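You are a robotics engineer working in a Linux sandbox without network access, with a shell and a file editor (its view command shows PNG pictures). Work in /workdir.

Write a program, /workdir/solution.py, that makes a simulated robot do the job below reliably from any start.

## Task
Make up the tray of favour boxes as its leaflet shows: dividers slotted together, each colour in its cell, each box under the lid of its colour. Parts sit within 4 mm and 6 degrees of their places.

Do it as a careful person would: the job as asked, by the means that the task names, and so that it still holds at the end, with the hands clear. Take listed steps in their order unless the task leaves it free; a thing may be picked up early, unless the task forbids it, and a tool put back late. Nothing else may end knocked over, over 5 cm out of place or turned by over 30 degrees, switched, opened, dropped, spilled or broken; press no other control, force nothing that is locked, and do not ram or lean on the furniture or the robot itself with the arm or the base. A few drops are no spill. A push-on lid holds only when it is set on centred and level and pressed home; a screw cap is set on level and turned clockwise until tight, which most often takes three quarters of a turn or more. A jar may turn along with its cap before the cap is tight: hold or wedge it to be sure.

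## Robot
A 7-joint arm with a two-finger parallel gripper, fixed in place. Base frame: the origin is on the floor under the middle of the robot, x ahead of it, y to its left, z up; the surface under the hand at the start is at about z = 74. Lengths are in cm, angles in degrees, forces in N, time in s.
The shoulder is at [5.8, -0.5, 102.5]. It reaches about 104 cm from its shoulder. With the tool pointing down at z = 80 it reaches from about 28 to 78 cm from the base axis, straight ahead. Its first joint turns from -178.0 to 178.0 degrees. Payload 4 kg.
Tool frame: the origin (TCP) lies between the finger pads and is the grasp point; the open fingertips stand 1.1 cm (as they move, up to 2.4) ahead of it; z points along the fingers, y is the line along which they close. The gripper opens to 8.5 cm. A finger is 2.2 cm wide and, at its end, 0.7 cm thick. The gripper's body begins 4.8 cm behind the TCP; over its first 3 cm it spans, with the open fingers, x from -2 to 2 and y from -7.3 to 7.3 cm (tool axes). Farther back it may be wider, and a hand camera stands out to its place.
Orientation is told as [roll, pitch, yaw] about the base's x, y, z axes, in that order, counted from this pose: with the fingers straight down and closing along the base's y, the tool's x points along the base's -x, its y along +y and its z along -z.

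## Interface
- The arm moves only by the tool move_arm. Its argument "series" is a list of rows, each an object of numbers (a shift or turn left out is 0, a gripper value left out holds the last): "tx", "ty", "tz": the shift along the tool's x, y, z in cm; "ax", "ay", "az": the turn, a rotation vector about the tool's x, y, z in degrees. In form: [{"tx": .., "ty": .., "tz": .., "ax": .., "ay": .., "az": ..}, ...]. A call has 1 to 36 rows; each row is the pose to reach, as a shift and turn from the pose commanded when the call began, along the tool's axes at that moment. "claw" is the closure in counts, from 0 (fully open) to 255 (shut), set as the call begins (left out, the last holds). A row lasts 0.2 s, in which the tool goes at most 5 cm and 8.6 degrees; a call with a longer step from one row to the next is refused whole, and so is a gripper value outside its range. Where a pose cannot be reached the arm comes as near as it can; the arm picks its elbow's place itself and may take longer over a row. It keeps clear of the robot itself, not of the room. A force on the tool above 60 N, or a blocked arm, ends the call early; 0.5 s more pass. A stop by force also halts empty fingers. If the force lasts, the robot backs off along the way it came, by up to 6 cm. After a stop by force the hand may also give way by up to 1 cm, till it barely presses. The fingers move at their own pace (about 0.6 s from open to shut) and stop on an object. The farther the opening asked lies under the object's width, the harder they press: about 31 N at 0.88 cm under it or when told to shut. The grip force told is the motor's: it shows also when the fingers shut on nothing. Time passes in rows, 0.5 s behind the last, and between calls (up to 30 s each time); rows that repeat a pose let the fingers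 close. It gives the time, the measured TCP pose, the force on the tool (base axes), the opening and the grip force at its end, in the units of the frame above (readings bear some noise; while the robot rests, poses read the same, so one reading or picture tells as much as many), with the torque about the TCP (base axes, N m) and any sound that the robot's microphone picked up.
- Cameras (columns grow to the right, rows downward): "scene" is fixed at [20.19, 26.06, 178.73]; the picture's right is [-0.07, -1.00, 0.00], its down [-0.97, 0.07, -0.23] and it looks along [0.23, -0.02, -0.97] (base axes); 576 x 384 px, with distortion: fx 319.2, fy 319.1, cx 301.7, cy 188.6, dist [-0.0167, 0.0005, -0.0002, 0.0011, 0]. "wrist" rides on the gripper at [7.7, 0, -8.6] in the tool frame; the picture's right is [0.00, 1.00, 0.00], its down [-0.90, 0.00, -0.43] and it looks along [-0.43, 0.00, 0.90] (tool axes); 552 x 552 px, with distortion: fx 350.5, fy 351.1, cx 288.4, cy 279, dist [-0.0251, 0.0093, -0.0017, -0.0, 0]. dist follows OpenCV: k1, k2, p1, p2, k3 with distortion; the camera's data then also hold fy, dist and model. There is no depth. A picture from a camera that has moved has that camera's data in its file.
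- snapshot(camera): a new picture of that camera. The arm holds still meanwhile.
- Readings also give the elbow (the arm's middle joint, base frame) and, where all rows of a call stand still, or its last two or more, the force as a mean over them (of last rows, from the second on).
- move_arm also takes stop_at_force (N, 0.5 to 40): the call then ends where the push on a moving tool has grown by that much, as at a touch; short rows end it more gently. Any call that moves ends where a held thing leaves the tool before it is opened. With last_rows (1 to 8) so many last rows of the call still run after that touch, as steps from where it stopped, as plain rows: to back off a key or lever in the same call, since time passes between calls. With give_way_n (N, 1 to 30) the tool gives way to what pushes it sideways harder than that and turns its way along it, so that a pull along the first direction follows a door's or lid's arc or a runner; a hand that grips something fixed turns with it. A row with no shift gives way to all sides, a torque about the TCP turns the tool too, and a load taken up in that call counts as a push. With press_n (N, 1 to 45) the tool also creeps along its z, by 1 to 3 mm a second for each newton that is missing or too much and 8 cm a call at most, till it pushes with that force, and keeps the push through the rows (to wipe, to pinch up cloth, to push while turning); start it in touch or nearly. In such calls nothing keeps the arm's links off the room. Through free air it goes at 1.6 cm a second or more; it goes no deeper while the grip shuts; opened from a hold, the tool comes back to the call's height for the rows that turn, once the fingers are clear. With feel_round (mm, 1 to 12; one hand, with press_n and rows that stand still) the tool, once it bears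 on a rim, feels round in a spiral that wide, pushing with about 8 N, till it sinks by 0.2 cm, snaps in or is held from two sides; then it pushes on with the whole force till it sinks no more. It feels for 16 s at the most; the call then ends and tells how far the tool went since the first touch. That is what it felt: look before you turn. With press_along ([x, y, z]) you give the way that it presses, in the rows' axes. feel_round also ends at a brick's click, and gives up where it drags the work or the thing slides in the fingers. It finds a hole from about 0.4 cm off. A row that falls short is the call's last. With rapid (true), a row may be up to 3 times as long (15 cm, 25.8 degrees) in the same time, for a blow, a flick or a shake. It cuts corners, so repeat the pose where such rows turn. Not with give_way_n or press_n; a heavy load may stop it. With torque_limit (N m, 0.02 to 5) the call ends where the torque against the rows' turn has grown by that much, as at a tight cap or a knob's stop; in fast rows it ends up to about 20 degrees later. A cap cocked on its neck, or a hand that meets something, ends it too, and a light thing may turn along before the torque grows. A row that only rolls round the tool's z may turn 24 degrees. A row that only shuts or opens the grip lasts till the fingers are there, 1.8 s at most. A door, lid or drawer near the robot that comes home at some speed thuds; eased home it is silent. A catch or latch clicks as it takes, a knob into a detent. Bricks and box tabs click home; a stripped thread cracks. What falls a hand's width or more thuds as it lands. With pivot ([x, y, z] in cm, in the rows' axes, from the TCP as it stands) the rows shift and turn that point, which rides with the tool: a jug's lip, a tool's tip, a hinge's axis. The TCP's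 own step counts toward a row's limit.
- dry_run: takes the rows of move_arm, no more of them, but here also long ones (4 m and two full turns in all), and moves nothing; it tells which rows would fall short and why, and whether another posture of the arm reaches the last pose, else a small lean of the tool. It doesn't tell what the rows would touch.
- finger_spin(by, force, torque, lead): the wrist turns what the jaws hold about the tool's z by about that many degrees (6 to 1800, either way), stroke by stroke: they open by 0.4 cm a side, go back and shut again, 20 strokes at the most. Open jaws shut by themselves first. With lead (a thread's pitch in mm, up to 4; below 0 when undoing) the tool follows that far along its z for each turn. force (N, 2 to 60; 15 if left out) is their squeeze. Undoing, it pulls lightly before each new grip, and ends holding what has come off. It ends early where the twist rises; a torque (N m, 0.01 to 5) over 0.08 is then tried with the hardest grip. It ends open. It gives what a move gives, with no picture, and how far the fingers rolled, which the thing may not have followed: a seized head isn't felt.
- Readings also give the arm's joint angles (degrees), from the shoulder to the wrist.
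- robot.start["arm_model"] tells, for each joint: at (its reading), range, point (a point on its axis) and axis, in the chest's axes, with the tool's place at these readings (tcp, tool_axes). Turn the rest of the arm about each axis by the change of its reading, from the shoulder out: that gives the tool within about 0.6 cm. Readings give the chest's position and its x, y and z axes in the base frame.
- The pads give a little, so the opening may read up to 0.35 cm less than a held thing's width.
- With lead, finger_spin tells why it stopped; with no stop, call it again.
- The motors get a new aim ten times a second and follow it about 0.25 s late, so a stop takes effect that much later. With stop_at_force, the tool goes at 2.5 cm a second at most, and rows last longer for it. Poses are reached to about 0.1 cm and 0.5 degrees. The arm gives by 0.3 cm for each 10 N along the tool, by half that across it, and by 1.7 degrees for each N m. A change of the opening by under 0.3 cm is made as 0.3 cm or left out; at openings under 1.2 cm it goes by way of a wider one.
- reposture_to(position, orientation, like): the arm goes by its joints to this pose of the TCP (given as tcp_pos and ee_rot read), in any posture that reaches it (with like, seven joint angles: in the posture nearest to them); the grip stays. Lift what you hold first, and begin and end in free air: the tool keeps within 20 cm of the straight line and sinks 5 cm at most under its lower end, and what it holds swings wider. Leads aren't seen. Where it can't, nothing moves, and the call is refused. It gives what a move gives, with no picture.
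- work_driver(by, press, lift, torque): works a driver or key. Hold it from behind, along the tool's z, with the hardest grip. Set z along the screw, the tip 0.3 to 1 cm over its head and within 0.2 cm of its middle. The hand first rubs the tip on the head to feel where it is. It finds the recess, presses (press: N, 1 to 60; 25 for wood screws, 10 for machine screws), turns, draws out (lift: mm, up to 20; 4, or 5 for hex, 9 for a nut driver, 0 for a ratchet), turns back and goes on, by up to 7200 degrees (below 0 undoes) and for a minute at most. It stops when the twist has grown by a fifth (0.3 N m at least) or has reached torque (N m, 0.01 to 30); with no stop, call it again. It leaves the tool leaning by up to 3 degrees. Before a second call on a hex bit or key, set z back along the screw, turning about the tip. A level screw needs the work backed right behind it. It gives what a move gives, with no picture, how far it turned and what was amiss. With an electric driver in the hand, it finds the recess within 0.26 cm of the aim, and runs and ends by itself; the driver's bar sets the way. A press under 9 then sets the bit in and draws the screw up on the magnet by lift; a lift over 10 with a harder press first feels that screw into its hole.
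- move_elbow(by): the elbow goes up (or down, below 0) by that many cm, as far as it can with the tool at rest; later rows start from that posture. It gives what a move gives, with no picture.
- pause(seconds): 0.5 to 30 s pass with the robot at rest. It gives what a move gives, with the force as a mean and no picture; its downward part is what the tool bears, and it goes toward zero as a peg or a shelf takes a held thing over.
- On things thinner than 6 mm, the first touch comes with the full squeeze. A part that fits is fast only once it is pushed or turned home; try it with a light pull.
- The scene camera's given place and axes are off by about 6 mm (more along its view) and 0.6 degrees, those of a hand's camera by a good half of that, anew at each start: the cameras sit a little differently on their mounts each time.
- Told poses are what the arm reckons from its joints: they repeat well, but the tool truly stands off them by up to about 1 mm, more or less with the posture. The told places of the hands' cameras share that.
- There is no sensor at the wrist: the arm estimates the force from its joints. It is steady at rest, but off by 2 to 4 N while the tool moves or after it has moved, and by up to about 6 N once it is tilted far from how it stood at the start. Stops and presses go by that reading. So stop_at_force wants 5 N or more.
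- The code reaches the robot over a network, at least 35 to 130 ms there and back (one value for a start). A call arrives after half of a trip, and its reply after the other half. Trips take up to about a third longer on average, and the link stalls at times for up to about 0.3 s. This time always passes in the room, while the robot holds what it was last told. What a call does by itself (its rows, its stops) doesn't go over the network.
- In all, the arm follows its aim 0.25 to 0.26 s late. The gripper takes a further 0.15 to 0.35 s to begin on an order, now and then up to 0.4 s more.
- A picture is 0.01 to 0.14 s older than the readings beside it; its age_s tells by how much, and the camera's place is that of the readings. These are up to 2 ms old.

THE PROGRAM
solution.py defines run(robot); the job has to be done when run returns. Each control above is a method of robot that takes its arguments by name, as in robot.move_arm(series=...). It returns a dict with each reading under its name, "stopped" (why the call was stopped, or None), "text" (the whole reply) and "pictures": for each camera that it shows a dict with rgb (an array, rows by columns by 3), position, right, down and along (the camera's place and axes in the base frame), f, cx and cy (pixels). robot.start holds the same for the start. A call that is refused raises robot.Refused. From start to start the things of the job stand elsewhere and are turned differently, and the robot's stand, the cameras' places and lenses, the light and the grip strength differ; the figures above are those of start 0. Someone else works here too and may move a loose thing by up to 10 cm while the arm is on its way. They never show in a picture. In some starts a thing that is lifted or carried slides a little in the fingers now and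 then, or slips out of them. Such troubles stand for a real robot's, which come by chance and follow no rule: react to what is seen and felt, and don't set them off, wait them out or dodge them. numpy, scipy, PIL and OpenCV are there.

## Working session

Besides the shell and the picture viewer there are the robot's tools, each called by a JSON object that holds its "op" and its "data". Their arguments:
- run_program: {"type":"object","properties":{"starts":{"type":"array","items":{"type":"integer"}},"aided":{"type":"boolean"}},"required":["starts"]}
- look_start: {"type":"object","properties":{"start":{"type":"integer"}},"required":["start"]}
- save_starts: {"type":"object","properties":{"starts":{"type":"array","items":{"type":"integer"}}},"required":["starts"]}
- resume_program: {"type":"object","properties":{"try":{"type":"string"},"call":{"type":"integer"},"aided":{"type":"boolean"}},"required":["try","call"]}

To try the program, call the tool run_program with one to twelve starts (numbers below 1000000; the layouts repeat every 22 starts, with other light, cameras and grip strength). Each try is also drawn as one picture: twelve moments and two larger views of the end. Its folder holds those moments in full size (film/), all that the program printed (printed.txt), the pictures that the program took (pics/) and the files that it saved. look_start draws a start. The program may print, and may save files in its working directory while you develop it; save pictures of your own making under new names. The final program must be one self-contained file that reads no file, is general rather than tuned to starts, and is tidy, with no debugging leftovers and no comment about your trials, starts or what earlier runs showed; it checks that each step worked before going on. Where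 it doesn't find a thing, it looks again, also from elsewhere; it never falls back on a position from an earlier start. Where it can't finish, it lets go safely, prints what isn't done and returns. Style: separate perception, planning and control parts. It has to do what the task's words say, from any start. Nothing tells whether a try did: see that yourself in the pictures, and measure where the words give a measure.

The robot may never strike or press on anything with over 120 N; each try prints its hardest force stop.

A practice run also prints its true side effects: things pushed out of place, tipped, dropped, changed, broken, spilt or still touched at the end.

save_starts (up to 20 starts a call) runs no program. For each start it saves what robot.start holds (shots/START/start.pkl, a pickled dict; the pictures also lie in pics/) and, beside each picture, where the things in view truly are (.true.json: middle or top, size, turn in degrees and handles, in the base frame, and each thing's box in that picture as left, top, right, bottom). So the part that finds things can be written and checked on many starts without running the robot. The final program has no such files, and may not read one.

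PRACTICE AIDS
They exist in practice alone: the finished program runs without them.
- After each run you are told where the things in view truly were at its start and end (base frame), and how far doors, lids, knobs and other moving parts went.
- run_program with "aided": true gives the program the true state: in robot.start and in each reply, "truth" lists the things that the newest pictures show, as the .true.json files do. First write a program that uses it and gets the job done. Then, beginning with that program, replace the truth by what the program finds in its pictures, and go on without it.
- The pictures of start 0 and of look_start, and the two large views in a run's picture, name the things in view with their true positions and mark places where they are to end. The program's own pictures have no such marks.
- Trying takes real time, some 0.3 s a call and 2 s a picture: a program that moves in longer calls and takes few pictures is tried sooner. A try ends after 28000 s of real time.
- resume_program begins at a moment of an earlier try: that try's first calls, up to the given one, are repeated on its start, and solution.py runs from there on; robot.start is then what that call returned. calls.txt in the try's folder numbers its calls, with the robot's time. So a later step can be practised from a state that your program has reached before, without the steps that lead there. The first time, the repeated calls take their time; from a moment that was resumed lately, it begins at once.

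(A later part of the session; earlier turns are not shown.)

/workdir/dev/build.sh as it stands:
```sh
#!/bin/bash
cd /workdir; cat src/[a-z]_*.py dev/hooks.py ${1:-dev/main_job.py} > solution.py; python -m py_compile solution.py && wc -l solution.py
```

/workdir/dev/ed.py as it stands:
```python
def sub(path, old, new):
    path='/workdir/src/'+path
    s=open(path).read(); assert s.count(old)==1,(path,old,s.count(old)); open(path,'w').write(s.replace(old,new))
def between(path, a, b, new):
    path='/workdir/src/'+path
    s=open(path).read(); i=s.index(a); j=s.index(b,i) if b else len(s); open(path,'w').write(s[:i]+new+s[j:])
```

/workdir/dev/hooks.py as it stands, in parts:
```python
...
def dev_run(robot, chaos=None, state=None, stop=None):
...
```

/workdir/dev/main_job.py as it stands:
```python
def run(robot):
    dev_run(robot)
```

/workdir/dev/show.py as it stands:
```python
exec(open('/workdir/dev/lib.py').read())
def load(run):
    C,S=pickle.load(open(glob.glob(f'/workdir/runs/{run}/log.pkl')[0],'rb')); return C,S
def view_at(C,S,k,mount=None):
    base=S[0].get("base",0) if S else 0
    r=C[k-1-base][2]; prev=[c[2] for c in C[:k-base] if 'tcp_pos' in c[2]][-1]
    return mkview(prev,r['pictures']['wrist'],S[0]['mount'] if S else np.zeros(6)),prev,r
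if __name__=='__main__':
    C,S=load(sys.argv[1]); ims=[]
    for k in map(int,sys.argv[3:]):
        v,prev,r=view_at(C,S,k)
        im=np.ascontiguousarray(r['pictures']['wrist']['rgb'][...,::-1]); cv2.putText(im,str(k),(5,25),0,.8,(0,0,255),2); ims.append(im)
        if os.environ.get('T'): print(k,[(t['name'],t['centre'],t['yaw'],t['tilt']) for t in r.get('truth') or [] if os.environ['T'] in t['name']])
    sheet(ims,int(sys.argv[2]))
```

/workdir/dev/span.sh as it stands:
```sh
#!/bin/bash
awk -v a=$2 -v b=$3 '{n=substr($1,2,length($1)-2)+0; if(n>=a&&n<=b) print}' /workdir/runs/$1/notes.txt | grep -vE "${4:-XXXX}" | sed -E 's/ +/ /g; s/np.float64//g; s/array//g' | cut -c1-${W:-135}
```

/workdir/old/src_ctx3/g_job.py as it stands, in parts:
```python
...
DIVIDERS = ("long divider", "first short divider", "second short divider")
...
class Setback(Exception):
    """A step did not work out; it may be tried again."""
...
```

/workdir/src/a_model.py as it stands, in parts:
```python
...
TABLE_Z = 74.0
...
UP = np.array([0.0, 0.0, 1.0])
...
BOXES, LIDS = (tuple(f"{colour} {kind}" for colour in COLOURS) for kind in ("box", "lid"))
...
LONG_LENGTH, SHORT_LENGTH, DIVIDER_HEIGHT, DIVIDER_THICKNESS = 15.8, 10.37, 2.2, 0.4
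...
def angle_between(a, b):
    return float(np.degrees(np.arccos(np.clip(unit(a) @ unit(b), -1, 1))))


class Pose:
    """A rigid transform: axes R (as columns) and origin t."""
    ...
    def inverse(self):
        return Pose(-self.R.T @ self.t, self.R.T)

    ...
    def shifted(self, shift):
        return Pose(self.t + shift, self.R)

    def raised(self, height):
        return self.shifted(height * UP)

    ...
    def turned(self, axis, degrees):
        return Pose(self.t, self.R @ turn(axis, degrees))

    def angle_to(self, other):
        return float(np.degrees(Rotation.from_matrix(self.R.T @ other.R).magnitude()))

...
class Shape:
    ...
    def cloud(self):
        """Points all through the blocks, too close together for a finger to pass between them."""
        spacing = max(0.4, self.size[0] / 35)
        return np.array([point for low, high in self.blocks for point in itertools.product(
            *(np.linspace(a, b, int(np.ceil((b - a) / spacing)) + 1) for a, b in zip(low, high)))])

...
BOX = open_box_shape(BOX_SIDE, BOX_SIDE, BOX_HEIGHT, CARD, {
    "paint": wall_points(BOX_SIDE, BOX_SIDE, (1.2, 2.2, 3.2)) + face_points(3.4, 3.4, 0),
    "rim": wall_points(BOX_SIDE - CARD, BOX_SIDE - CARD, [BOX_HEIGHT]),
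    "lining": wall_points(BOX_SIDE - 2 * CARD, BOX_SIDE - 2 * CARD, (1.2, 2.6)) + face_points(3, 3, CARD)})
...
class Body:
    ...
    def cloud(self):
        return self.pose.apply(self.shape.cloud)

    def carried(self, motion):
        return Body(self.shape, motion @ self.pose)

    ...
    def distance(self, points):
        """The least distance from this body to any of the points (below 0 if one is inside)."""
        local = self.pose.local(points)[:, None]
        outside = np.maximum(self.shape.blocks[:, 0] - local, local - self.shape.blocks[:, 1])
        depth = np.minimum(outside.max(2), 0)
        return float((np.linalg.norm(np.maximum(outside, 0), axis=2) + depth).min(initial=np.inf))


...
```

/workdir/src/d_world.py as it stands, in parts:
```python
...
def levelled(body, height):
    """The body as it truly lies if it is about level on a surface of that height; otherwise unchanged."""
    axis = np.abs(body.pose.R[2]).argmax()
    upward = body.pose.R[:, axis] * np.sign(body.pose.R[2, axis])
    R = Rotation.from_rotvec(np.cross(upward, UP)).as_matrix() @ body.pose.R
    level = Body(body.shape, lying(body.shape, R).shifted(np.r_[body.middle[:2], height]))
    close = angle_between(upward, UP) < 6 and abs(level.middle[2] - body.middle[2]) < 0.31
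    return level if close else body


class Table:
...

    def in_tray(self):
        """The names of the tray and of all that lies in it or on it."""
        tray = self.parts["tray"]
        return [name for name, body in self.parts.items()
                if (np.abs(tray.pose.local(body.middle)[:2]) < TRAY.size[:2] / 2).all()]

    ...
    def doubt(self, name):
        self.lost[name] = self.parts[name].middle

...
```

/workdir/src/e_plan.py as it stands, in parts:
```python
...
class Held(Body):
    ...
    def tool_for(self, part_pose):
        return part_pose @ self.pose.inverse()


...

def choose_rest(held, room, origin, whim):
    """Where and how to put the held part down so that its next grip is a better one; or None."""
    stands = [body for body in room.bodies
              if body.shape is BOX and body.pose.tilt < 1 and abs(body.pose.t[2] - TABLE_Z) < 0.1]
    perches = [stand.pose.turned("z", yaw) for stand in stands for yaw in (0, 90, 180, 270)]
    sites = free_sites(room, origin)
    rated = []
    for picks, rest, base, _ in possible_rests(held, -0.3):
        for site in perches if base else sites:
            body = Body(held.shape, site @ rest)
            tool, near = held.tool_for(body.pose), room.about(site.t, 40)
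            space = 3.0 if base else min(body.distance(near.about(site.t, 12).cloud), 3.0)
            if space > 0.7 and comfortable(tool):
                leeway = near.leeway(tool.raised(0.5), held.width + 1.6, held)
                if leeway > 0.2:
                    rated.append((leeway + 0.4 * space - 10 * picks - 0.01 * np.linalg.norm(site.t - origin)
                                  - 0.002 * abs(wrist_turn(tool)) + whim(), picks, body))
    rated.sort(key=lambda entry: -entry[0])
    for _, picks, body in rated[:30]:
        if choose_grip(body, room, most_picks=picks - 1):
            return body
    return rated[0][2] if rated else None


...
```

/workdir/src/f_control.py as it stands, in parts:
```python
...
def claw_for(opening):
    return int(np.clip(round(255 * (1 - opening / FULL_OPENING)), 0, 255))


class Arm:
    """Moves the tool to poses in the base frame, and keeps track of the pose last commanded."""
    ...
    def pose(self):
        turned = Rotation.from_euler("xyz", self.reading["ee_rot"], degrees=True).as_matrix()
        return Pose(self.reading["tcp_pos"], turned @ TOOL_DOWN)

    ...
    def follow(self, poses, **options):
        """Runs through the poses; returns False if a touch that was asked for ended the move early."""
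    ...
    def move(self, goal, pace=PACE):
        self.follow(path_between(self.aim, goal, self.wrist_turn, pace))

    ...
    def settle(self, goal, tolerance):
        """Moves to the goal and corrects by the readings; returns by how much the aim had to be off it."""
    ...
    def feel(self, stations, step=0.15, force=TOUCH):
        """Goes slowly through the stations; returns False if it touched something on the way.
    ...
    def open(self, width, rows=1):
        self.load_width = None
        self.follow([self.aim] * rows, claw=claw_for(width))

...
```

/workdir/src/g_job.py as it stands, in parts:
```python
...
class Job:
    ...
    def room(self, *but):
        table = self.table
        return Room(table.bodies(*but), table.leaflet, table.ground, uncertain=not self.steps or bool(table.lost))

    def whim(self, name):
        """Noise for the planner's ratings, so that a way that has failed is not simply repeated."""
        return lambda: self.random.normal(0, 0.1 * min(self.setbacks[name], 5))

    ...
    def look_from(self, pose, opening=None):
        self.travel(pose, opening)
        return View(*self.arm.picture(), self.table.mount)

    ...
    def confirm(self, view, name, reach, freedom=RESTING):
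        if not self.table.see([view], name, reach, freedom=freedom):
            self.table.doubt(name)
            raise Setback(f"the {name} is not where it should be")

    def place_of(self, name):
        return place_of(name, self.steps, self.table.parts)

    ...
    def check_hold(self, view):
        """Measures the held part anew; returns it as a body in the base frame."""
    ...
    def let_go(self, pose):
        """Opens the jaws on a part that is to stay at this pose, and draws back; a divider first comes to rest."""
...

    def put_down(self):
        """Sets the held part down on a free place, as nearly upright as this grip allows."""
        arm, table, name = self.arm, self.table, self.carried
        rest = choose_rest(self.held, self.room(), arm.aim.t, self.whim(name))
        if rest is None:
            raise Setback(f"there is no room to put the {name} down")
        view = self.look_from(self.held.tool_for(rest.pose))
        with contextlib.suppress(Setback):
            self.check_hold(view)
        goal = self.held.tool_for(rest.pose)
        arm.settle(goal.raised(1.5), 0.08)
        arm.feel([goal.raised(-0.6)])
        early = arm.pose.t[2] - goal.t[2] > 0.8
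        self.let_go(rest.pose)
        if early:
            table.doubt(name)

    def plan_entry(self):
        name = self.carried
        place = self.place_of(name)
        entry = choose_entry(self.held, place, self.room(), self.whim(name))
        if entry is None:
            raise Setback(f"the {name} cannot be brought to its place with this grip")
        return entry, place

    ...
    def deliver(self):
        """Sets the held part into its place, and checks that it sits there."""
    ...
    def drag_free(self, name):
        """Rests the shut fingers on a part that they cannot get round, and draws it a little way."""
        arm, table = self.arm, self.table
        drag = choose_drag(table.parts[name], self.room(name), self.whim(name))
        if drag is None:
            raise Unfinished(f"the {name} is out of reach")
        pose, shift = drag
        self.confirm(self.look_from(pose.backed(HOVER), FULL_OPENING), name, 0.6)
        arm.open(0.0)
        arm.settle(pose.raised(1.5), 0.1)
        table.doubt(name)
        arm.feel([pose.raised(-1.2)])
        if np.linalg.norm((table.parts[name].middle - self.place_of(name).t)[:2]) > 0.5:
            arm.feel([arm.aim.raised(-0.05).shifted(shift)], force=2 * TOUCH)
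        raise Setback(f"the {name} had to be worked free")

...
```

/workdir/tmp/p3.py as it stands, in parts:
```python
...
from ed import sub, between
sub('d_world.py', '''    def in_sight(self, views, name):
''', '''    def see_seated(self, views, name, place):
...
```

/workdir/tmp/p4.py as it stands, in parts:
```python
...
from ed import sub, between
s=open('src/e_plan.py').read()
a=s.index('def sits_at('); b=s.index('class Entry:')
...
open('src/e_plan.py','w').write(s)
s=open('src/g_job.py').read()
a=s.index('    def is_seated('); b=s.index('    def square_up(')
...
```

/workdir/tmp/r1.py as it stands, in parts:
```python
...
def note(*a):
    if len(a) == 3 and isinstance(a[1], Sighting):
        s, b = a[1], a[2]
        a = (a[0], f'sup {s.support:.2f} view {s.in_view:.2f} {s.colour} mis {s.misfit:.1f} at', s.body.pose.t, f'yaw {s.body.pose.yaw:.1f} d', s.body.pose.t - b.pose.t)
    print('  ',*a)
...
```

```bash
cd /workdir && python3 - <<'E'
exec(open('/workdir/dev/ed.py').read())
sub('d_world.py','close = angle_between(upward, UP) < 6 and','close = angle_between(upward, UP) < 10 and')
sub('g_job.py','''        arm.settle(pose.raised(1.5), 0.1)
        table.doubt(name)
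        arm.feel([pose.raised(-1.2)])
''','''        table.doubt(name)
        arm.feel([pose.raised(1.5), pose.raised(-1.2)], 0.2)
''')
between('g_job.py','    def put_down(self):','    def plan_entry(self):','''    def sight_stand(self, rest):
        """Looks at the box, if any, that a part is to be laid on; returns the rest as that box truly stands."""
        for name, stand in self.table.stands().items():
            if stand.distance(rest.cloud()) < 0.1:
                over_stand = Pose(stand.middle, self.held.tool_for(rest.pose).R)
                self.confirm(self.look_from(over_stand @ Pose((-2, 3.5, 0))), name, 0.6)
                return rest.carried(self.table.parts[name].pose @ stand.pose.inverse())
        return rest

    def put_down(self):
        """Sets the held part down on a free place, as nearly upright as this grip allows."""
        arm, table, name = self.arm, self.table, self.carried
        rest = choose_rest(self.held, self.room(), table.stands().values(), arm.aim.t, self.whim(name))
        if rest is None:
            raise Setback(f"there is no room to put the {name} down")
        rest = self.sight_stand(rest)
        view = self.look_from(self.held.tool_for(rest.pose))
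        with contextlib.suppress(Setback):
            self.check_hold(view)
        goal = self.held.tool_for(rest.pose)
        arm.settle(goal.raised(1.5), 0.08)
        arm.feel([goal.raised(-0.1 if self.held.width == DIVIDER_HEIGHT else -0.6)])
        early = arm.pose.t[2] - goal.t[2] > 0.8
        self.let_go(rest.pose)
        if early:
            table.doubt(name)

''')
sub('e_plan.py','def choose_rest(held, room, origin, whim):','def choose_rest(held, room, stands, origin, whim):')
sub('e_plan.py','''    stands = [body for body in room.bodies
              if body.shape is BOX and body.pose.tilt < 1 and abs(body.pose.t[2] - TABLE_Z) < 0.1]
''','')
sub('d_world.py','''    def in_tray(self):
''','''    def stands(self):
        """{name: body} of the boxes that are known to stand upright on the table."""
        return {name: body for name, body in self.parts.items() if name in BOXES and name not in self.lost
                and body.pose.tilt < 1 and abs(body.pose.t[2] - TABLE_Z) < 0.1}

    def in_tray(self):
''')
E
sed -n '/^class Body/,/^def /p' src/a_model.py; grep -n "choose_rest" dev/*.py | head
```

```text
class Body:
    """A shape at a pose."""

    def __init__(self, shape, pose):
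        self.shape, self.pose = shape, pose

    @property
    def middle(self):
        return self.pose.apply([0, 0, self.shape.size[2] / 2])

    def points(self):
        return self.pose.apply(self.shape.points)

    def weights(self):
        weights = self.shape.weights
        return weights if self.pose.tilt < 10 else np.where(weights == SIDE_EDGE, 1.0, weights)

    def corners(self):
        return self.pose.apply(self.shape.corners)

    def cloud(self):
        return self.pose.apply(self.shape.cloud)

    def carried(self, motion):
        return Body(self.shape, motion @ self.pose)

    def hides(self, points, eye, margin):
        """Which points lie behind this body (grown by the margin), as seen from the eye."""
        start = self.pose.local(points)[:, None]
        ray = self.pose.local(eye) - start
        ray[np.abs(ray) < 1e-9] = 1e-9
        a = (self.shape.blocks[:, 0] - margin - start) / ray
        b = (self.shape.blocks[:, 1] + margin - start) / ray
        enter, leave = np.minimum(a, b).max(2), np.maximum(a, b).min(2)
        return ((enter < leave) & (leave > 0) & (enter < 1)).any(1)

    def distance(self, points):
        """The least distance from this body to any of the points (below 0 if one is inside)."""
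        local = self.pose.local(points)[:, None]
        outside = np.maximum(self.shape.blocks[:, 0] - local, local - self.shape.blocks[:, 1])
        depth = np.minimum(outside.max(2), 0)
        return float((np.linalg.norm(np.maximum(outside, 0), axis=2) + depth).min(initial=np.inf))


def joined(bodies):
dev/t16.py:19:        t=time.time(); r=choose_rest(g.held,room,s['ground'],b.middle); out+=[r.middle.round(1),r.pose.tilt,'%.1fs'%(time.time()-t)]
dev/t17.py:20:        b=choose_rest(g.held,room,c['state']['ground'],b.middle)
```

```bash
cd /workdir && python3 - <<'E'
exec(open('/workdir/dev/ed.py').read())
sub('g_job.py','if stand.distance(rest.cloud()) < 0.1:','if stand.distance(rest.cloud()) < 0.5:')
E
cat > dev/main_topple.py <<'E'
def run(robot):
    """Practice of recoveries only: the long divider is knocked over on purpose while a short one goes in."""
    mode = int(abs(robot.start['tcp_pos'][0]) * 100) % 4
    print('mode', mode)
    done = set(); feel = Arm.feel; deliver = Job.deliver; box = {}
    def delivering(self):
        box['job'] = self; box['n'] = 0; box['on'] = self.carried == DIVIDERS[1] and 'x' not in done
        try: deliver(self)
        finally: box['on'] = False
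    def feeling(self, stations, *a, **k):
        if box.get('on') and box['n'] == 0:
            box['n'] = 1; done.add('x'); job = box['job']
            place = job.place_of(DIVIDERS[1]); tool = job.held.tool_for(min((place, place.turned('z', 180)), key=lambda p: job.held.tool_for(p).angle_to(self.aim)))
            sign = 1 if mode % 2 else -1
            along, side = sign * place.R[:, 0], place.R[:, 1]
            start = self.aim; note('TOPPLE', mode)
            feel(self, [tool.shifted(1.0 * side).raised(3.2), tool.shifted(1.0 * side).raised(1.5)])
            about = Pose(place.t + 1.0 * side + 1.5 * UP, Rotation.from_rotvec(np.radians(-14) * np.cross(UP, along)).as_matrix()) @ Pose(-(place.t + 1.0 * side + 1.5 * UP))
            feel(self, [self.aim.raised(0.3), (about @ self.aim).shifted(0.0 * along), (about @ self.aim).shifted(1.3 * along), (about @ self.aim).shifted(1.3 * along).raised(2.5)])
            if mode >= 2:
                self.move(tool.raised(3)); self.follow([self.aim], claw=claw_for(1.5)); self.follow([self.aim], claw=claw_for(0.1))
            self.move(start)
        return feel(self, stations, *a, **k)
    Arm.feel, Job.deliver = feeling, delivering
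    dev_run(robot, None, None, lambda job: all(map(job.in_place, DIVIDERS + BOXES[:1])))
E
dev/build.sh dev/main_topple.py
```

```text
2484 solution.py
```

```bash
cd /workdir && python3 - <<'E'
s=open('dev/main_topple.py').read()
a=s.index("            feel(self, [tool.shifted(1.0"); b=s.index("            if mode >= 2:")
s=s[:a]+'''            end = place.t + 5.18 * along
            low = (Pose(place.t - 0.9 * along + side + 1.6 * UP, Rotation.from_rotvec(np.radians(14) * np.cross(UP, along)).as_matrix()) @ Pose(-end) @ tool)
            self.move(start.raised(2)); self.move(low.raised(3)); self.move(low, 1.0); self.move(low.shifted(1.9 * along), 0.4); self.move(self.aim.raised(3), 1.0); self.move(start.raised(2))
'''+s[b:]
s=s.replace("self.move(tool.raised(3)); self.follow([self.aim], claw=claw_for(1.5)); self.follow([self.aim], claw=claw_for(0.1))","self.move(tool.raised(3).shifted(2 * side)); w = self.load_width; self.open(1.5); self.load_width = w; self.follow([self.aim], claw=claw_for(0.1))")
open('dev/main_topple.py','w').write(s)
E
dev/build.sh dev/main_topple.py
```

```text
2484 solution.py
```

{"op": "run_program", "data": {"starts": [200,201,202,203,205,206,210,215], "aided": true}}

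```text
start 200: the program ran to its end; ended at 679 s after 348 calls; force stops 0; side effects: none; picture: runs/037_start200/film.png
truly, at the start (base frame, cm): brown favour tray middle [47.9, 19.9, 75.2], turned 38.0 degrees; long slotted divider middle [66.4, 32.5, 76.1], turned -39.0 degrees; short slotted divider middle [61.6, 26.5, 76.1], turned -39.0 degrees; short slotted divider middle [64.0, 29.5, 76.1], turned -39.0 degrees; red favour box middle [35.1, 40.5, 76.0], turned -39.0 degrees; red favour box lid middle [56.2, 9.6, 74.8], turned 81.0 degrees; yellow favour box middle [25.4, 41.4, 76.0], turned -17.0 degrees; yellow favour box lid middle [84.5, 9.9, 74.8], turned -47.0 degrees; green favour box middle [72.5, 16.8, 76.0], turned -129.0 degrees; green favour box lid middle [73.6, -17.1, 74.8], turned -147.0 degrees; pink favour box middle [51.0, 51.2, 76.0], turned 130.0 degrees; pink favour box lid middle [64.2, 0.0, 74.8], turned 119.0 degrees; blue favour box middle [29.0, 24.9, 76.0], turned -27.0 degrees; blue favour box lid middle [68.8, 9.1, 74.8], turned -123.0 degrees; white favour box middle [44.6, 38.5, 76.0], turned 57.0 degrees; white favour box lid middle [73.8, -4.9, 74.8], turned -166.0 degrees
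truly, at the end (base frame, cm): brown favour tray middle [48.0, 20.4, 75.2], turned 38.0 degrees; long slotted divider middle [48.0, 20.3, 75.4], turned -142.0 degrees; short slotted divider middle [50.1, 22.0, 75.4], turned -53.0 degrees; short slotted divider middle [45.9, 18.7, 75.4], turned -52.0 degrees; red favour box middle [53.9, 21.4, 76.3], turned -52.0 degrees; red favour box lid middle [56.2, 9.6, 74.8], turned 81.0 degrees; yellow favour box middle [25.4, 41.4, 76.0], turned -17.0 degrees; yellow favour box lid middle [84.5, 9.9, 74.8], turned -47.0 degrees; green favour box middle [72.5, 16.8, 76.0], turned -129.0 degrees; green favour box lid middle [73.6, -17.1, 74.8], turned -147.0 degrees; pink favour box middle [51.0, 51.2, 76.0], turned 130.0 degrees; pink favour box lid middle [64.2, 0.0, 74.8], turned 119.0 degrees; blue favour box middle [29.0, 24.9, 76.0], turned -27.0 degrees; blue favour box lid middle [68.8, 9.1, 74.8], turned -123.0 degrees; white favour box middle [44.5, 38.5, 76.0], turned 57.0 degrees; white favour box lid middle [73.8, -4.9, 74.8], turned -166.0 degrees
mode 3
FAILED Unfinished('dev stop') {'first short divider': 3, 'long divider': 2}

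start 201: the program ran to its end; ended at 787 s after 343 calls; force stops 0; side effects: none; picture: runs/037_start201/film.png
truly, at the start (base frame, cm): brown favour tray middle [38.5, 31.6, 75.2], turned 40.0 degrees; long slotted divider middle [52.3, 47.8, 76.1], turned -51.0 degrees; short slotted divider middle [46.4, 43.0, 76.1], turned -51.0 degrees; short slotted divider middle [49.4, 45.4, 76.1], turned -51.0 degrees; red favour box middle [18.5, 44.8, 76.0], turned 138.0 degrees; red favour box lid middle [44.6, 14.3, 74.8], turned 72.0 degrees; yellow favour box middle [22.4, 34.2, 76.0], turned -110.0 degrees; yellow favour box lid middle [63.2, 3.9, 74.8], turned 121.0 degrees; green favour box middle [35.0, 55.6, 76.0], turned 77.0 degrees; green favour box lid middle [54.6, 12.3, 74.8], turned -42.0 degrees; pink favour box middle [30.0, 64.4, 76.0], turned 158.0 degrees; pink favour box lid middle [73.0, 30.9, 74.8], turned -158.0 degrees; blue favour box middle [9.9, 52.7, 76.0], turned 177.0 degrees; blue favour box lid middle [49.6, 24.8, 74.8], turned -32.0 degrees; white favour box middle [31.4, 46.2, 76.0], turned -76.0 degrees; white favour box lid middle [59.5, 19.3, 74.8], turned 69.0 degrees
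truly, at the end (base frame, cm): brown favour tray middle [38.5, 31.0, 75.2], turned 40.0 degrees; long slotted divider middle [38.5, 31.1, 75.4], turned 40.0 degrees; short slotted divider middle [36.5, 29.3, 75.4], turned -49.0 degrees; short slotted divider middle [40.6, 32.8, 75.4], turned -50.0 degrees; red favour box middle [32.7, 29.7, 76.3], turned 130.0 degrees; red favour box lid middle [44.6, 14.3, 74.8], turned 72.0 degrees; yellow favour box middle [22.4, 34.2, 76.0], turned -110.0 degrees; yellow favour box lid middle [63.2, 3.9, 74.8], turned 121.0 degrees; green favour box middle [35.0, 55.6, 76.0], turned 77.0 degrees; green favour box lid middle [54.6, 12.3, 74.8], turned -42.0 degrees; pink favour box middle [30.0, 64.4, 76.0], turned 158.0 degrees; pink favour box lid middle [73.0, 30.9, 74.8], turned -158.0 degrees; blue favour box middle [9.9, 52.7, 76.0], turned 177.0 degrees; blue favour box lid middle [49.6, 24.8, 74.8], turned -32.0 degrees; white favour box middle [31.4, 46.2, 76.0], turned -76.0 degrees; white favour box lid middle [59.5, 19.3, 74.8], turned 69.0 degrees
mode 1
FAILED Unfinished('dev stop') {'first short divider': 2, 'long divider': 4}

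start 202: the program ran to its end; ended at 1261 s after 366 calls; force stops 0; side effects: none; picture: runs/037_start202/film.png
truly, at the start (base frame, cm): brown favour tray middle [49.9, 25.4, 75.2], turned -135.0 degrees; long slotted divider middle [68.4, 43.3, 76.1], turned -47.0 degrees; short slotted divider middle [62.8, 38.1, 76.1], turned -47.0 degrees; short slotted divider middle [65.6, 40.7, 76.1], turned -47.0 degrees; red favour box middle [28.0, 39.6, 76.0], turned 47.0 degrees; red favour box lid middle [74.5, 10.8, 74.8], turned -119.0 degrees; yellow favour box middle [32.4, 31.6, 76.0], turned -55.0 degrees; yellow favour box lid middle [89.8, 16.9, 74.8], turned -126.0 degrees; green favour box middle [36.4, 57.7, 76.0], turned 33.0 degrees; green favour box lid middle [69.3, -4.8, 74.8], turned 26.0 degrees; pink favour box middle [53.0, 48.9, 76.0], turned -146.0 degrees; pink favour box lid middle [63.9, 20.3, 74.8], turned 136.0 degrees; blue favour box middle [49.4, 39.6, 76.0], turned 157.0 degrees; blue favour box lid middle [59.2, 10.7, 74.8], turned 75.0 degrees; white favour box middle [43.0, 51.9, 76.0], turned 44.0 degrees; white favour box lid middle [87.9, 2.6, 74.8], turned -64.0 degrees
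truly, at the end (base frame, cm): brown favour tray middle [50.8, 25.6, 75.2], turned -134.0 degrees; long slotted divider middle [51.7, 24.7, 74.5], turned 46.0 degrees; short slotted divider middle [39.5, 37.1, 75.1], turned 150.0 degrees; short slotted divider middle [65.6, 40.8, 76.1], turned -47.0 degrees; red favour box middle [28.0, 39.6, 76.0], turned 47.0 degrees; red favour box lid middle [74.5, 10.8, 74.8], turned -119.0 degrees; yellow favour box middle [32.4, 31.6, 76.0], turned -55.0 degrees; yellow favour box lid middle [89.8, 16.9, 74.8], turned -126.0 degrees; green favour box middle [36.4, 57.7, 76.0], turned 33.0 degrees; green favour box lid middle [69.3, -4.8, 74.8], turned 26.0 degrees; pink favour box middle [53.0, 48.9, 76.0], turned -146.0 degrees; pink favour box lid middle [63.9, 20.3, 74.8], turned 136.0 degrees; blue favour box middle [49.4, 39.6, 76.0], turned 157.0 degrees; blue favour box lid middle [59.2, 10.7, 74.8], turned 75.0 degrees; white favour box lid middle [87.9, 2.6, 74.8], turned -64.0 degrees; divider rack middle [65.6, 40.8, 74.7], turned -47.0 degrees
mode 3
FAILED Unfinished('the long divider does not go into its place') {'first short divider': 2, 'long divider': 15}

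start 203: the program ran to its end; ended at 563 s after 277 calls; force stops 0; side effects: none; picture: runs/037_start203/film.png
truly, at the start (base frame, cm): brown favour tray middle [50.3, 15.1, 75.2], turned -84.0 degrees; long slotted divider middle [67.0, 29.3, 76.1], turned -58.0 degrees; short slotted divider middle [60.5, 25.3, 76.1], turned -58.0 degrees; short slotted divider middle [63.8, 27.3, 76.1], turned -58.0 degrees; red favour box middle [57.4, 41.1, 76.0], turned 71.0 degrees; red favour box lid middle [63.0, -3.8, 74.8], turned 14.0 degrees; yellow favour box middle [26.7, 41.5, 76.0], turned -153.0 degrees; yellow favour box lid middle [88.2, 8.3, 74.8], turned 105.0 degrees; green favour box middle [36.3, 50.8, 76.0], turned -113.0 degrees; green favour box lid middle [77.2, 17.5, 74.8], turned -100.0 degrees; pink favour box middle [52.6, 48.4, 76.0], turned 93.0 degrees; pink favour box lid middle [66.4, 7.9, 74.8], turned -153.0 degrees; blue favour box middle [33.1, 31.6, 76.0], turned 79.0 degrees; blue favour box lid middle [80.0, 0.9, 74.8], turned 35.0 degrees; white favour box middle [44.5, 33.5, 76.0], turned 74.0 degrees; white favour box lid middle [74.5, -7.6, 74.8], turned 123.0 degrees
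truly, at the end (base frame, cm): brown favour tray middle [49.9, 15.2, 75.2], turned -83.0 degrees; long slotted divider middle [49.9, 15.2, 75.4], turned 97.0 degrees; short slotted divider middle [49.6, 17.8, 75.4], turned 6.0 degrees; short slotted divider middle [50.2, 12.4, 75.4], turned 7.0 degrees; red favour box middle [52.0, 20.9, 76.3], turned 7.0 degrees; red favour box lid middle [63.0, -3.8, 74.8], turned 14.0 degrees; yellow favour box middle [26.7, 41.5, 76.0], turned -153.0 degrees; yellow favour box lid middle [88.2, 8.3, 74.8], turned 105.0 degrees; green favour box middle [36.3, 50.8, 76.0], turned -113.0 degrees; green favour box lid middle [77.2, 17.5, 74.8], turned -100.0 degrees; pink favour box middle [52.6, 48.4, 76.0], turned 93.0 degrees; pink favour box lid middle [66.4, 7.9, 74.8], turned -153.0 degrees; blue favour box middle [33.1, 31.6, 76.0], turned 79.0 degrees; blue favour box lid middle [80.0, 0.9, 74.8], turned 35.0 degrees; white favour box middle [44.5, 33.5, 76.0], turned 74.0 degrees; white favour box lid middle [74.5, -7.6, 74.8], turned 123.0 degrees
mode 0
FAILED Unfinished('dev stop') {'first short divider': 1, 'long divider': 3}

start 205: the program ran to its end; ended at 612 s after 275 calls; force stops 0; side effects: none; picture: runs/037_start205/film.png
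truly, at the start (base frame, cm): brown favour tray middle [37.9, 46.5, 75.2], turned 121.0 degrees; long slotted divider middle [61.9, 41.0, 76.1], turned -47.0 degrees; short slotted divider middle [56.3, 35.8, 76.1], turned -47.0 degrees; short slotted divider middle [59.1, 38.4, 76.1], turned -47.0 degrees; red favour box middle [48.3, 31.5, 76.0], turned 112.0 degrees; red favour box lid middle [55.0, 8.5, 74.8], turned 67.0 degrees; yellow favour box middle [38.4, 27.8, 76.0], turned 54.0 degrees; yellow favour box lid middle [76.2, 23.7, 74.8], turned -59.0 degrees; green favour box middle [30.5, 60.0, 76.0], turned 18.0 degrees; green favour box lid middle [49.6, 20.7, 74.8], turned 163.0 degrees; pink favour box middle [46.5, 55.3, 76.0], turned -119.0 degrees; pink favour box lid middle [72.1, 32.9, 74.8], turned 34.0 degrees; blue favour box middle [25.5, 40.3, 76.0], turned 130.0 degrees; blue favour box lid middle [73.4, 11.9, 74.8], turned 107.0 degrees; white favour box middle [21.1, 53.3, 76.0], turned -7.0 degrees; white favour box lid middle [61.5, 22.8, 74.8], turned -100.0 degrees
truly, at the end (base frame, cm): brown favour tray middle [38.4, 46.4, 75.2], turned 121.0 degrees; long slotted divider middle [38.3, 46.5, 75.4], turned -59.0 degrees; short slotted divider middle [37.0, 48.8, 75.4], turned 31.0 degrees; short slotted divider middle [39.7, 44.2, 75.4], turned 31.0 degrees; red favour box middle [38.0, 52.5, 76.3], turned 121.0 degrees; red favour box lid middle [55.0, 8.5, 74.8], turned 67.0 degrees; yellow favour box middle [38.4, 27.8, 76.0], turned 54.0 degrees; yellow favour box lid middle [76.2, 23.7, 74.8], turned -59.0 degrees; green favour box middle [30.5, 60.0, 76.0], turned 18.0 degrees; green favour box lid middle [49.6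, 20.7, 74.8], turned 163.0 degrees; pink favour box middle [46.5, 55.3, 76.0], turned -119.0 degrees; pink favour box lid middle [72.1, 32.9, 74.8], turned 34.0 degrees; blue favour box middle [25.5, 40.3, 76.0], turned 130.0 degrees; blue favour box lid middle [73.4, 11.9, 74.8], turned 107.0 degrees; white favour box middle [21.1, 53.3, 76.0], turned -7.0 degrees; white favour box lid middle [61.5, 22.8, 74.8], turned -100.0 degrees
mode 2
FAILED Unfinished('dev stop') {'first short divider': 1, 'long divider': 3}

start 206: the program ran to its end; ended at 932 s after 310 calls; force stops 0; side effects: none; picture: runs/037_start206/film.png
truly, at the start (base frame, cm): brown favour tray middle [49.0, 22.3, 75.2], turned -53.0 degrees; long slotted divider middle [63.9, 38.5, 76.1], turned -62.0 degrees; short slotted divider middle [57.2, 34.9, 76.1], turned -62.0 degrees; short slotted divider middle [60.6, 36.7, 76.1], turned -62.0 degrees; red favour box middle [37.9, 39.8, 76.0], turned -30.0 degrees; red favour box lid middle [77.4, 1.4, 74.8], turned 5.0 degrees; yellow favour box middle [29.4, 59.4, 76.0], turned 91.0 degrees; yellow favour box lid middle [43.9, 10.6, 74.8], turned 20.0 degrees; green favour box middle [34.3, 31.7, 76.0], turned -172.0 degrees; green favour box lid middle [67.7, -4.4, 74.8], turned 36.0 degrees; pink favour box middle [42.4, 54.6, 76.0], turned 51.0 degrees; pink favour box lid middle [89.2, 22.0, 74.8], turned -179.0 degrees; blue favour box middle [24.2, 40.8, 76.0], turned 30.0 degrees; blue favour box lid middle [58.7, 10.0, 74.8], turned -173.0 degrees; white favour box middle [33.2, 51.7, 76.0], turned 43.0 degrees; white favour box lid middle [68.5, 23.4, 74.8], turned 40.0 degrees
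truly, at the end (base frame, cm): brown favour tray middle [48.5, 22.6, 75.2], turned -53.0 degrees; long slotted divider middle [34.0, 56.5, 78.2], turned 1.0 degrees; short slotted divider middle [46.3, 38.8, 75.1], turned -135.0 degrees; short slotted divider middle [60.5, 36.6, 76.1], turned -62.0 degrees; red favour box middle [37.9, 39.8, 76.0], turned -30.0 degrees; red favour box lid middle [77.4, 1.4, 74.8], turned 5.0 degrees; yellow favour box middle [29.4, 59.5, 76.0], turned 91.0 degrees; yellow favour box lid middle [43.9, 10.6, 74.8], turned 20.0 degrees; green favour box middle [34.3, 31.7, 76.0], turned -172.0 degrees; green favour box lid middle [67.7, -4.4, 74.8], turned 36.0 degrees; pink favour box middle [42.5, 54.6, 76.0], turned 51.0 degrees; pink favour box lid middle [89.2, 22.0, 74.8], turned -179.0 degrees; blue favour box middle [24.2, 40.8, 76.0], turned 30.0 degrees; blue favour box lid middle [58.7, 10.0, 74.8], turned -173.0 degrees; white favour box middle [33.2, 51.7, 76.0], turned 43.0 degrees; white favour box lid middle [68.5, 23.4, 74.8], turned 40.0 degrees
mode 0
FAILED Unfinished('the long divider does not go into its place') {'first short divider': 1, 'long divider': 15}

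start 210: the program ran to its end; ended at 574 s after 276 calls; force stops 0; side effects: none; picture: runs/037_start210/film.png
truly, at the start (base frame, cm): brown favour tray middle [41.3, 35.1, 75.2], turned -42.0 degrees; long slotted divider middle [52.6, 49.4, 76.1], turned -54.0 degrees; short slotted divider middle [46.5, 44.9, 76.1], turned -54.0 degrees; short slotted divider middle [49.5, 47.2, 76.1], turned -54.0 degrees; red favour box middle [31.4, 47.4, 76.0], turned 167.0 degrees; red favour box lid middle [36.7, 21.3, 74.8], turned 108.0 degrees; yellow favour box middle [22.5, 43.3, 76.0], turned 2.0 degrees; yellow favour box lid middle [76.7, 29.7, 74.8], turned 50.0 degrees; green favour box middle [38.8, 54.1, 76.0], turned 73.0 degrees; green favour box lid middle [56.4, 22.6, 74.8], turned -83.0 degrees; pink favour box middle [10.5, 47.9, 76.0], turned 130.0 degrees; pink favour box lid middle [69.8, 16.4, 74.8], turned 82.0 degrees; blue favour box middle [26.9, 56.7, 76.0], turned -74.0 degrees; blue favour box lid middle [62.2, 31.2, 74.8], turned -118.0 degrees; white favour box middle [23.3, 64.6, 76.0], turned 108.0 degrees; white favour box lid middle [27.5, 30.6, 74.8], turned 32.0 degrees
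truly, at the end (base frame, cm): brown favour tray middle [40.7, 34.7, 75.2], turned -43.0 degrees; long slotted divider middle [40.7, 34.7, 75.4], turned -43.0 degrees; short slotted divider middle [38.8, 36.5, 75.4], turned -133.0 degrees; short slotted divider middle [42.7, 32.9, 75.4], turned -133.0 degrees; red favour box middle [38.7, 40.3, 76.3], turned 137.0 degrees; red favour box lid middle [36.7, 21.3, 74.8], turned 108.0 degrees; yellow favour box middle [22.5, 43.3, 76.0], turned 2.0 degrees; yellow favour box lid middle [76.7, 29.7, 74.8], turned 50.0 degrees; green favour box middle [38.8, 54.1, 76.0], turned 73.0 degrees; green favour box lid middle [56.4, 22.6, 74.8], turned -83.0 degrees; pink favour box middle [10.5, 47.9, 76.0], turned 130.0 degrees; pink favour box lid middle [69.8, 16.4, 74.8], turned 82.0 degrees; blue favour box middle [26.9, 56.7, 76.0], turned -74.0 degrees; blue favour box lid middle [62.2, 31.2, 74.8], turned -118.0 degrees; white favour box middle [23.3, 64.6, 76.0], turned 108.0 degrees; white favour box lid middle [27.5, 30.6, 74.8], turned 32.0 degrees
mode 1
FAILED Unfinished('dev stop') {'first short divider': 1, 'long divider': 4}

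start 215: the program ran to its end; ended at 602 s after 223 calls; force stops 0; side effects: none; picture: runs/037_start215/film.png
truly, at the start (base frame, cm): brown favour tray middle [42.6, 26.5, 75.2], turned -48.0 degrees; long slotted divider middle [55.1, 41.0, 76.1], turned -73.0 degrees; short slotted divider middle [47.8, 38.8, 76.1], turned -73.0 degrees; short slotted divider middle [51.5, 39.9, 76.1], turned -73.0 degrees; red favour box middle [31.5, 20.5, 76.0], turned -70.0 degrees; red favour box lid middle [39.5, 11.0, 74.8], turned 102.0 degrees; yellow favour box middle [12.6, 41.3, 76.0], turned -142.0 degrees; yellow favour box lid middle [61.9, 27.8, 74.8], turned -137.0 degrees; green favour box middle [22.6, 29.3, 76.0], turned -131.0 degrees; green favour box lid middle [59.1, -5.2, 74.8], turned 71.0 degrees; pink favour box middle [30.7, 37.0, 76.0], turned -87.0 degrees; pink favour box lid middle [51.5, 5.3, 74.8], turned 119.0 degrees; blue favour box middle [35.7, 44.3, 76.0], turned -88.0 degrees; blue favour box lid middle [57.4, 14.7, 74.8], turned -118.0 degrees; white favour box middle [34.0, 59.5, 76.0], turned -43.0 degrees; white favour box lid middle [70.2, 9.8, 74.8], turned -30.0 degrees
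truly, at the end (base frame, cm): brown favour tray middle [43.3, 25.4, 75.2], turned -49.0 degrees; long slotted divider middle [42.4, 24.5, 74.5], turned 130.0 degrees; short slotted divider middle [31.8, 55.1, 74.2], turned 136.0 degrees; short slotted divider middle [51.5, 39.9, 76.1], turned -73.0 degrees; red favour box middle [31.5, 20.5, 76.0], turned -70.0 degrees; red favour box lid middle [39.5, 11.0, 74.8], turned 102.0 degrees; yellow favour box middle [12.6, 41.3, 76.0], turned -142.0 degrees; yellow favour box lid middle [61.9, 27.8, 74.8], turned -137.0 degrees; green favour box middle [22.6, 29.3, 76.0], turned -131.0 degrees; green favour box lid middle [59.1, -5.2, 74.8], turned 71.0 degrees; pink favour box middle [30.7, 37.0, 76.0], turned -87.0 degrees; pink favour box lid middle [51.5, 5.3, 74.8], turned 119.0 degrees; blue favour box middle [35.7, 44.3, 76.0], turned -88.0 degrees; blue favour box lid middle [57.4, 14.7, 74.8], turned -118.0 degrees; white favour box middle [34.0, 59.5, 76.0], turned -43.0 degrees; white favour box lid middle [70.2, 9.8, 74.8], turned -30.0 degrees
mode 2
FAILED Unfinished('the first short divider does not go into its place') {'first short divider': 15, 'long divider': 6}
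```

```bash
cd /workdir && for r in 202 206 215; do echo "#### $r"; W=130 dev/span.sh 037_start$r 60 420 'settle| sup |feel|slots|loaded|\] fallen 0|seated|File|Trace|raise|self\.|job\.' | head -48; done
```

```text
#### 202
[67] SETBACK first short divider the jaws are empty
[76] fallen long divider 0.76 [50.71 24.63 74.45] 90.65
[86] fallen first short divider 0.79 [53.16 28.87 76.5 ] 7.47
[92] gripped 0.41 19.5
[93] STOP move_arm stopped in row 5: the held thing left the tool; the commanded pose is now the measured one
[93] SETBACK first short divider the jaws are empty
[102] fallen first short divider 0.79 [53.13 28.89 76.51] 8.65
[108] gripped 0.41 19.9
[118] ===== long divider None
[126] SETBACK long divider the long divider had to be worked free
[136] fallen long divider 0.81 [51.3 24.71 74.46] 91.35
[136] ===== long divider None
[143] SETBACK long divider the long divider had to be worked free
[153] fallen long divider 0.8 [51.38 25. 74.4 ] 91.1
[153] ===== long divider None
[160] SETBACK long divider the long divider had to be worked free
[170] fallen long divider 0.82 [51.67 25.31 74.47] 89.64
[170] ===== long divider None
[177] SETBACK long divider the long divider had to be worked free
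[187] fallen long divider 0.8 [51.72 25.57 74.47] 89.75
[187] ===== long divider None
[194] SETBACK long divider the long divider had to be worked free
[204] fallen long divider 0.8 [51.44 25.2 74.47] 90.88
[204] ===== long divider None
[211] SETBACK long divider the long divider had to be worked free
[221] fallen long divider 0.81 [51.06 25.23 74.43] 91.71
[221] ===== long divider None
[228] SETBACK long divider the long divider had to be worked free
[238] fallen long divider 0.78 [51.61 25.29 74.49] 91.15
[238] ===== long divider None
[245] SETBACK long divider the long divider had to be worked free
[255] fallen long divider 0.77 [51.67 24.76 74.42] 91.9
[255] ===== long divider None
[262] SETBACK long divider the long divider had to be worked free
[272] fallen long divider 0.81 [51.35 24.37 74.46] 91.56
[272] ===== long divider None
[279] SETBACK long divider the long divider had to be worked free
[289] fallen long divider 0.81 [51.71 24.78 74.43] 90.9
[289] ===== long divider None
[296] SETBACK long divider the long divider had to be worked free
[306] fallen long divider 0.82 [52.04 25.15 74.46] 91.08
[306] ===== long divider None
[313] SETBACK long divider the long divider had to be worked free
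[323] fallen long divider 0.8 [52.29 25.45 74.43] 90.55
[323] ===== long divider None
[330] SETBACK long divider the long divider had to be worked free
[340] fallen long divider 0.78 [52.25 25.09 74.48] 91.7
[340] ===== long divider None
#### 206
[62] TOPPLE 0
[72] placed first short divider [1. 0. 0.] 0.0 [-0.03 0.02 0.46] [-0.3, 0.8, 1.5]
[73] SETBACK first short divider the long divider is not where it should be
[92] fallen long divider 0.79 [47.88 21.6 74.44] 91.58
[92] ===== long divider None
[99] SETBACK long divider the long divider had to be worked free
[109] fallen long divider 0.81 [47.42 21.72 74.42] 89.85
[109] ===== long divider None
[116] SETBACK long divider the long divider had to be worked free
[126] fallen long divider 0.79 [47.09 21.78 74.47] 92.32
[126] ===== long divider None
[133] SETBACK long divider the long divider had to be worked free
[143] fallen long divider 0.79 [47.32 21.53 74.5 ] 92.85
[143] ===== long divider None
[150] SETBACK long divider the long divider had to be worked free
[160] fallen long divider 0.75 [47.39 21.89 74.55] 94.48
[160] ===== long divider (2, ([127.58, -0.23, -4.48]), 3.0)
[168] gripped 2.13 17.8
[169] STOP move_arm stopped in row 3: the held thing left the tool; the commanded pose is now the measured one
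[169] SETBACK long divider the jaws are empty
[178] fallen long divider 0.8 [47.6 22.03 74.44] 90.62
[178] ===== long divider None
[185] SETBACK long divider the long divider had to be worked free
[195] fallen long divider 0.81 [47.84 22.03 74.44] 91.03
[195] ===== long divider None
[202] SETBACK long divider the long divider had to be worked free
[212] fallen long divider 0.79 [47.63 22.03 74.44] 92.3
[212] ===== long divider None
[219] SETBACK long divider the long divider had to be worked free
[229] fallen long divider 0.78 [47.48 22.03 74.5 ] 91.92
[229] ===== long divider None
[236] SETBACK long divider the long divider had to be worked free
[246] fallen long divider 0.75 [47.48 22.15 74.5 ] 92.44
[246] ===== long divider None
[253] SETBACK long divider the long divider had to be worked free
[263] fallen long divider 0.8 [47.41 21.96 74.46] 91.42
[263] ===== long divider None
[270] SETBACK long divider the long divider had to be worked free
[280] fallen long divider 0.8 [47.36 21.79 74.62] 95.49
[280] ===== long divider (2, ([-50.94, 0.69, -2.51]), 3.0)
[287] gripped 2.2 18.7
[290] SETBACK long divider the green box is not where it should be
[294] SETBACK long divider the blue box is not where it should be
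[296] SETBACK long divider the pink box is not where it should be
[298] SETBACK long divider the red box is not where it should be
#### 215
[60] TOPPLE 2
[69] SETBACK first short divider the jaws are empty
[79] fallen long divider 0.76 [41.56 25.63 74.48] 91.46
[89] fallen first short divider 0.71 [38.57 30.92 74.86] 91.71
[97] SETBACK long divider the first short divider had to be worked free
[106] fallen first short divider 0.75 [39.11 30.22 74.9 ] 86.06
[114] SETBACK long divider the first short divider had to be worked free
[123] fallen first short divider 0.76 [39.71 29.48 74.93] 85.9
[130] SETBACK long divider the fingers met something beside the first short divider
[140] fallen first short divider 0.7 [39.64 29.53 74.92] 85.73
[150] SETBACK long divider the fingers met something beside the first short divider
[160] fallen first short divider 0.73 [39.56 29.74 74.92] 86.14
[168] SETBACK long divider the fingers met something beside the first short divider
[178] fallen first short divider 0.68 [39.6 29.8 74.87] 87.79
[186] SETBACK long divider the first short divider had to be worked free
[195] fallen first short divider 0.73 [40.19 29.13 74.91] 85.0
[203] gripped 2.21 16.6
[206] SETBACK first short divider the red box is not where it should be
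[209] SETBACK first short divider the green box is not where it should be
[211] SETBACK first short divider the blue box is not where it should be
[213] SETBACK first short divider the pink box is not where it should be
[215] SETBACK first short divider the yellow box is not where it should be
[217] SETBACK first short divider the white box is not where it should be
[217] SETBACK first short divider there is no room to put the first short divider down
[217] SETBACK first short divider there is no room to put the first short divider down
[217] SETBACK first short divider there is no room to put the first short divider down
[217] SETBACK first short divider there is no room to put the first short divider down
[217] SETBACK first short divider there is no room to put the first short divider down
[217] SETBACK first short divider there is no room to put the first short divider down
[217] SETBACK first short divider there is no room to put the first short divider down
[217] SETBACK first short divider there is no room to put the first short divider down
```

```bash
cd /workdir && grep -hE "box sup" runs/037_start206/notes.txt | awk -F'[][]' '$2>=288 && $2<=302' | sed -E 's/ +/ /g' | cut -c1-120; python3 dev/show.py 037_start206 3 290 294 296 298 99 109 2>&1 | tail -1; cat dev/lib.py | head -40
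```

```text
[290] green box sup 0.74 view 0.93 yellow mis 3.2 at [34.3 31.68 73.95] yaw 8.1 d [ 0.12 -0.06 0. ] r [-0. 0. -0.03]
[294] blue box sup 0.61 view 1.00 pink mis 4.7 at [24.2 40.76 74. ] yaw 30.8 d [ 0.17 -0.07 -0. ] r [ 0. -0. 0.08]
[296] pink box sup 0.63 view 1.00 yellow mis 1.8 at [42.35 54.69 74. ] yaw 51.4 d [ 0.04 0. -0. ] r [ 0. -0. 0.23]
[298] red box sup 0.62 view 1.00 yellow mis 3.5 at [37.85 39.87 74. ] yaw 60.4 d [ 0.05 0.02 -0. ] r [-0. -0. -0.58]
[300] white box sup 0.63 view 1.00 yellow mis 3.2 at [33.19 51.76 74. ] yaw 43.4 d [ 0.04 -0.11 -0. ] r [ 0. -0. -0.32]
[302] yellow box sup 0.63 view 1.00 yellow mis 1.8 at [29.27 59.5 74. ] yaw 0.3 d [ 0.01 -0.08 -0. ] r [-0. -0. -0.56]
KeyError: 'wrist'
import pickle, json, glob, sys, os, numpy as np, cv2
np.set_printoptions(precision=3,suppress=True,linewidth=170)
for f in sorted(glob.glob('/workdir/src/*.py')): exec(compile(open(f).read(),f,'exec'))
def read_pose(r): return Pose(r['tcp_pos'],Rotation.from_euler('xyz',r['ee_rot'],degrees=True).as_matrix()@TOOL_DOWN)
def mkview(r,pic,mount=np.zeros(6)): return View(pic,Body(hand_shape(r['grip_width']),read_pose(r)),mount)
def draw(view,bodies,scale=2,others=None,hand=False):
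    im=cv2.resize(np.clip(view.rgb,0,255).astype(np.uint8)[...,::-1],None,fx=scale,fy=scale,interpolation=cv2.INTER_CUBIC)
    for b in bodies:
        t=Trace(view,b,[o for o in (bodies if others is None else others) if o is not b],3)
        if not len(t.index): continue
        off,f=t.nearest_edges(1.0)
        for p,ok in zip(t.pixels,f&(abs(off)<.9)):
            cv2.circle(im,tuple(int(v) for v in np.round(((p+.5)*scale-.5)*16)),14,(0,255,0) if ok else (255,0,255),-1,cv2.LINE_AA,4)
    if hand:
        u,v=np.meshgrid(np.arange(0,552,2.),np.arange(0,552,2.)); d=np.c_[(np.c_[u.ravel(),v.ravel()]-view.centre)/view.focal,np.ones(u.size)]
        m=view.hand.hides(view.camera.apply(d*30),view.camera.t,0.1).reshape(u.shape).astype(np.uint8)
        m=cv2.resize(m,im.shape[1::-1],interpolation=cv2.INTER_NEAREST)
        cv2.drawContours(im,cv2.findContours(m,cv2.RETR_LIST,cv2.CHAIN_APPROX_NONE)[0],-1,(0,255,255),1)
    return im
def sheet(ims,cols,out='/workdir/tmp/m1.png'):
    ims=list(ims)
    while len(ims)%cols: ims.append(ims[0]*0)
    cv2.imwrite(out,np.vstack([np.hstack(ims[i:i+cols]) for i in range(0,len(ims),cols)]))
def true_body(t): return Body(tshape(t["name"]),Pose.flat(t['centre'][0],t['centre'][1],t['foot_top_z'][0],t['yaw']))
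def tshape(n): return TRAY if 'tray' in n else LID if 'lid' in n else BOX if 'box' in n else LONG if 'long' in n else SHORT if 'short' in n else RACK
def note(*a): pass
```

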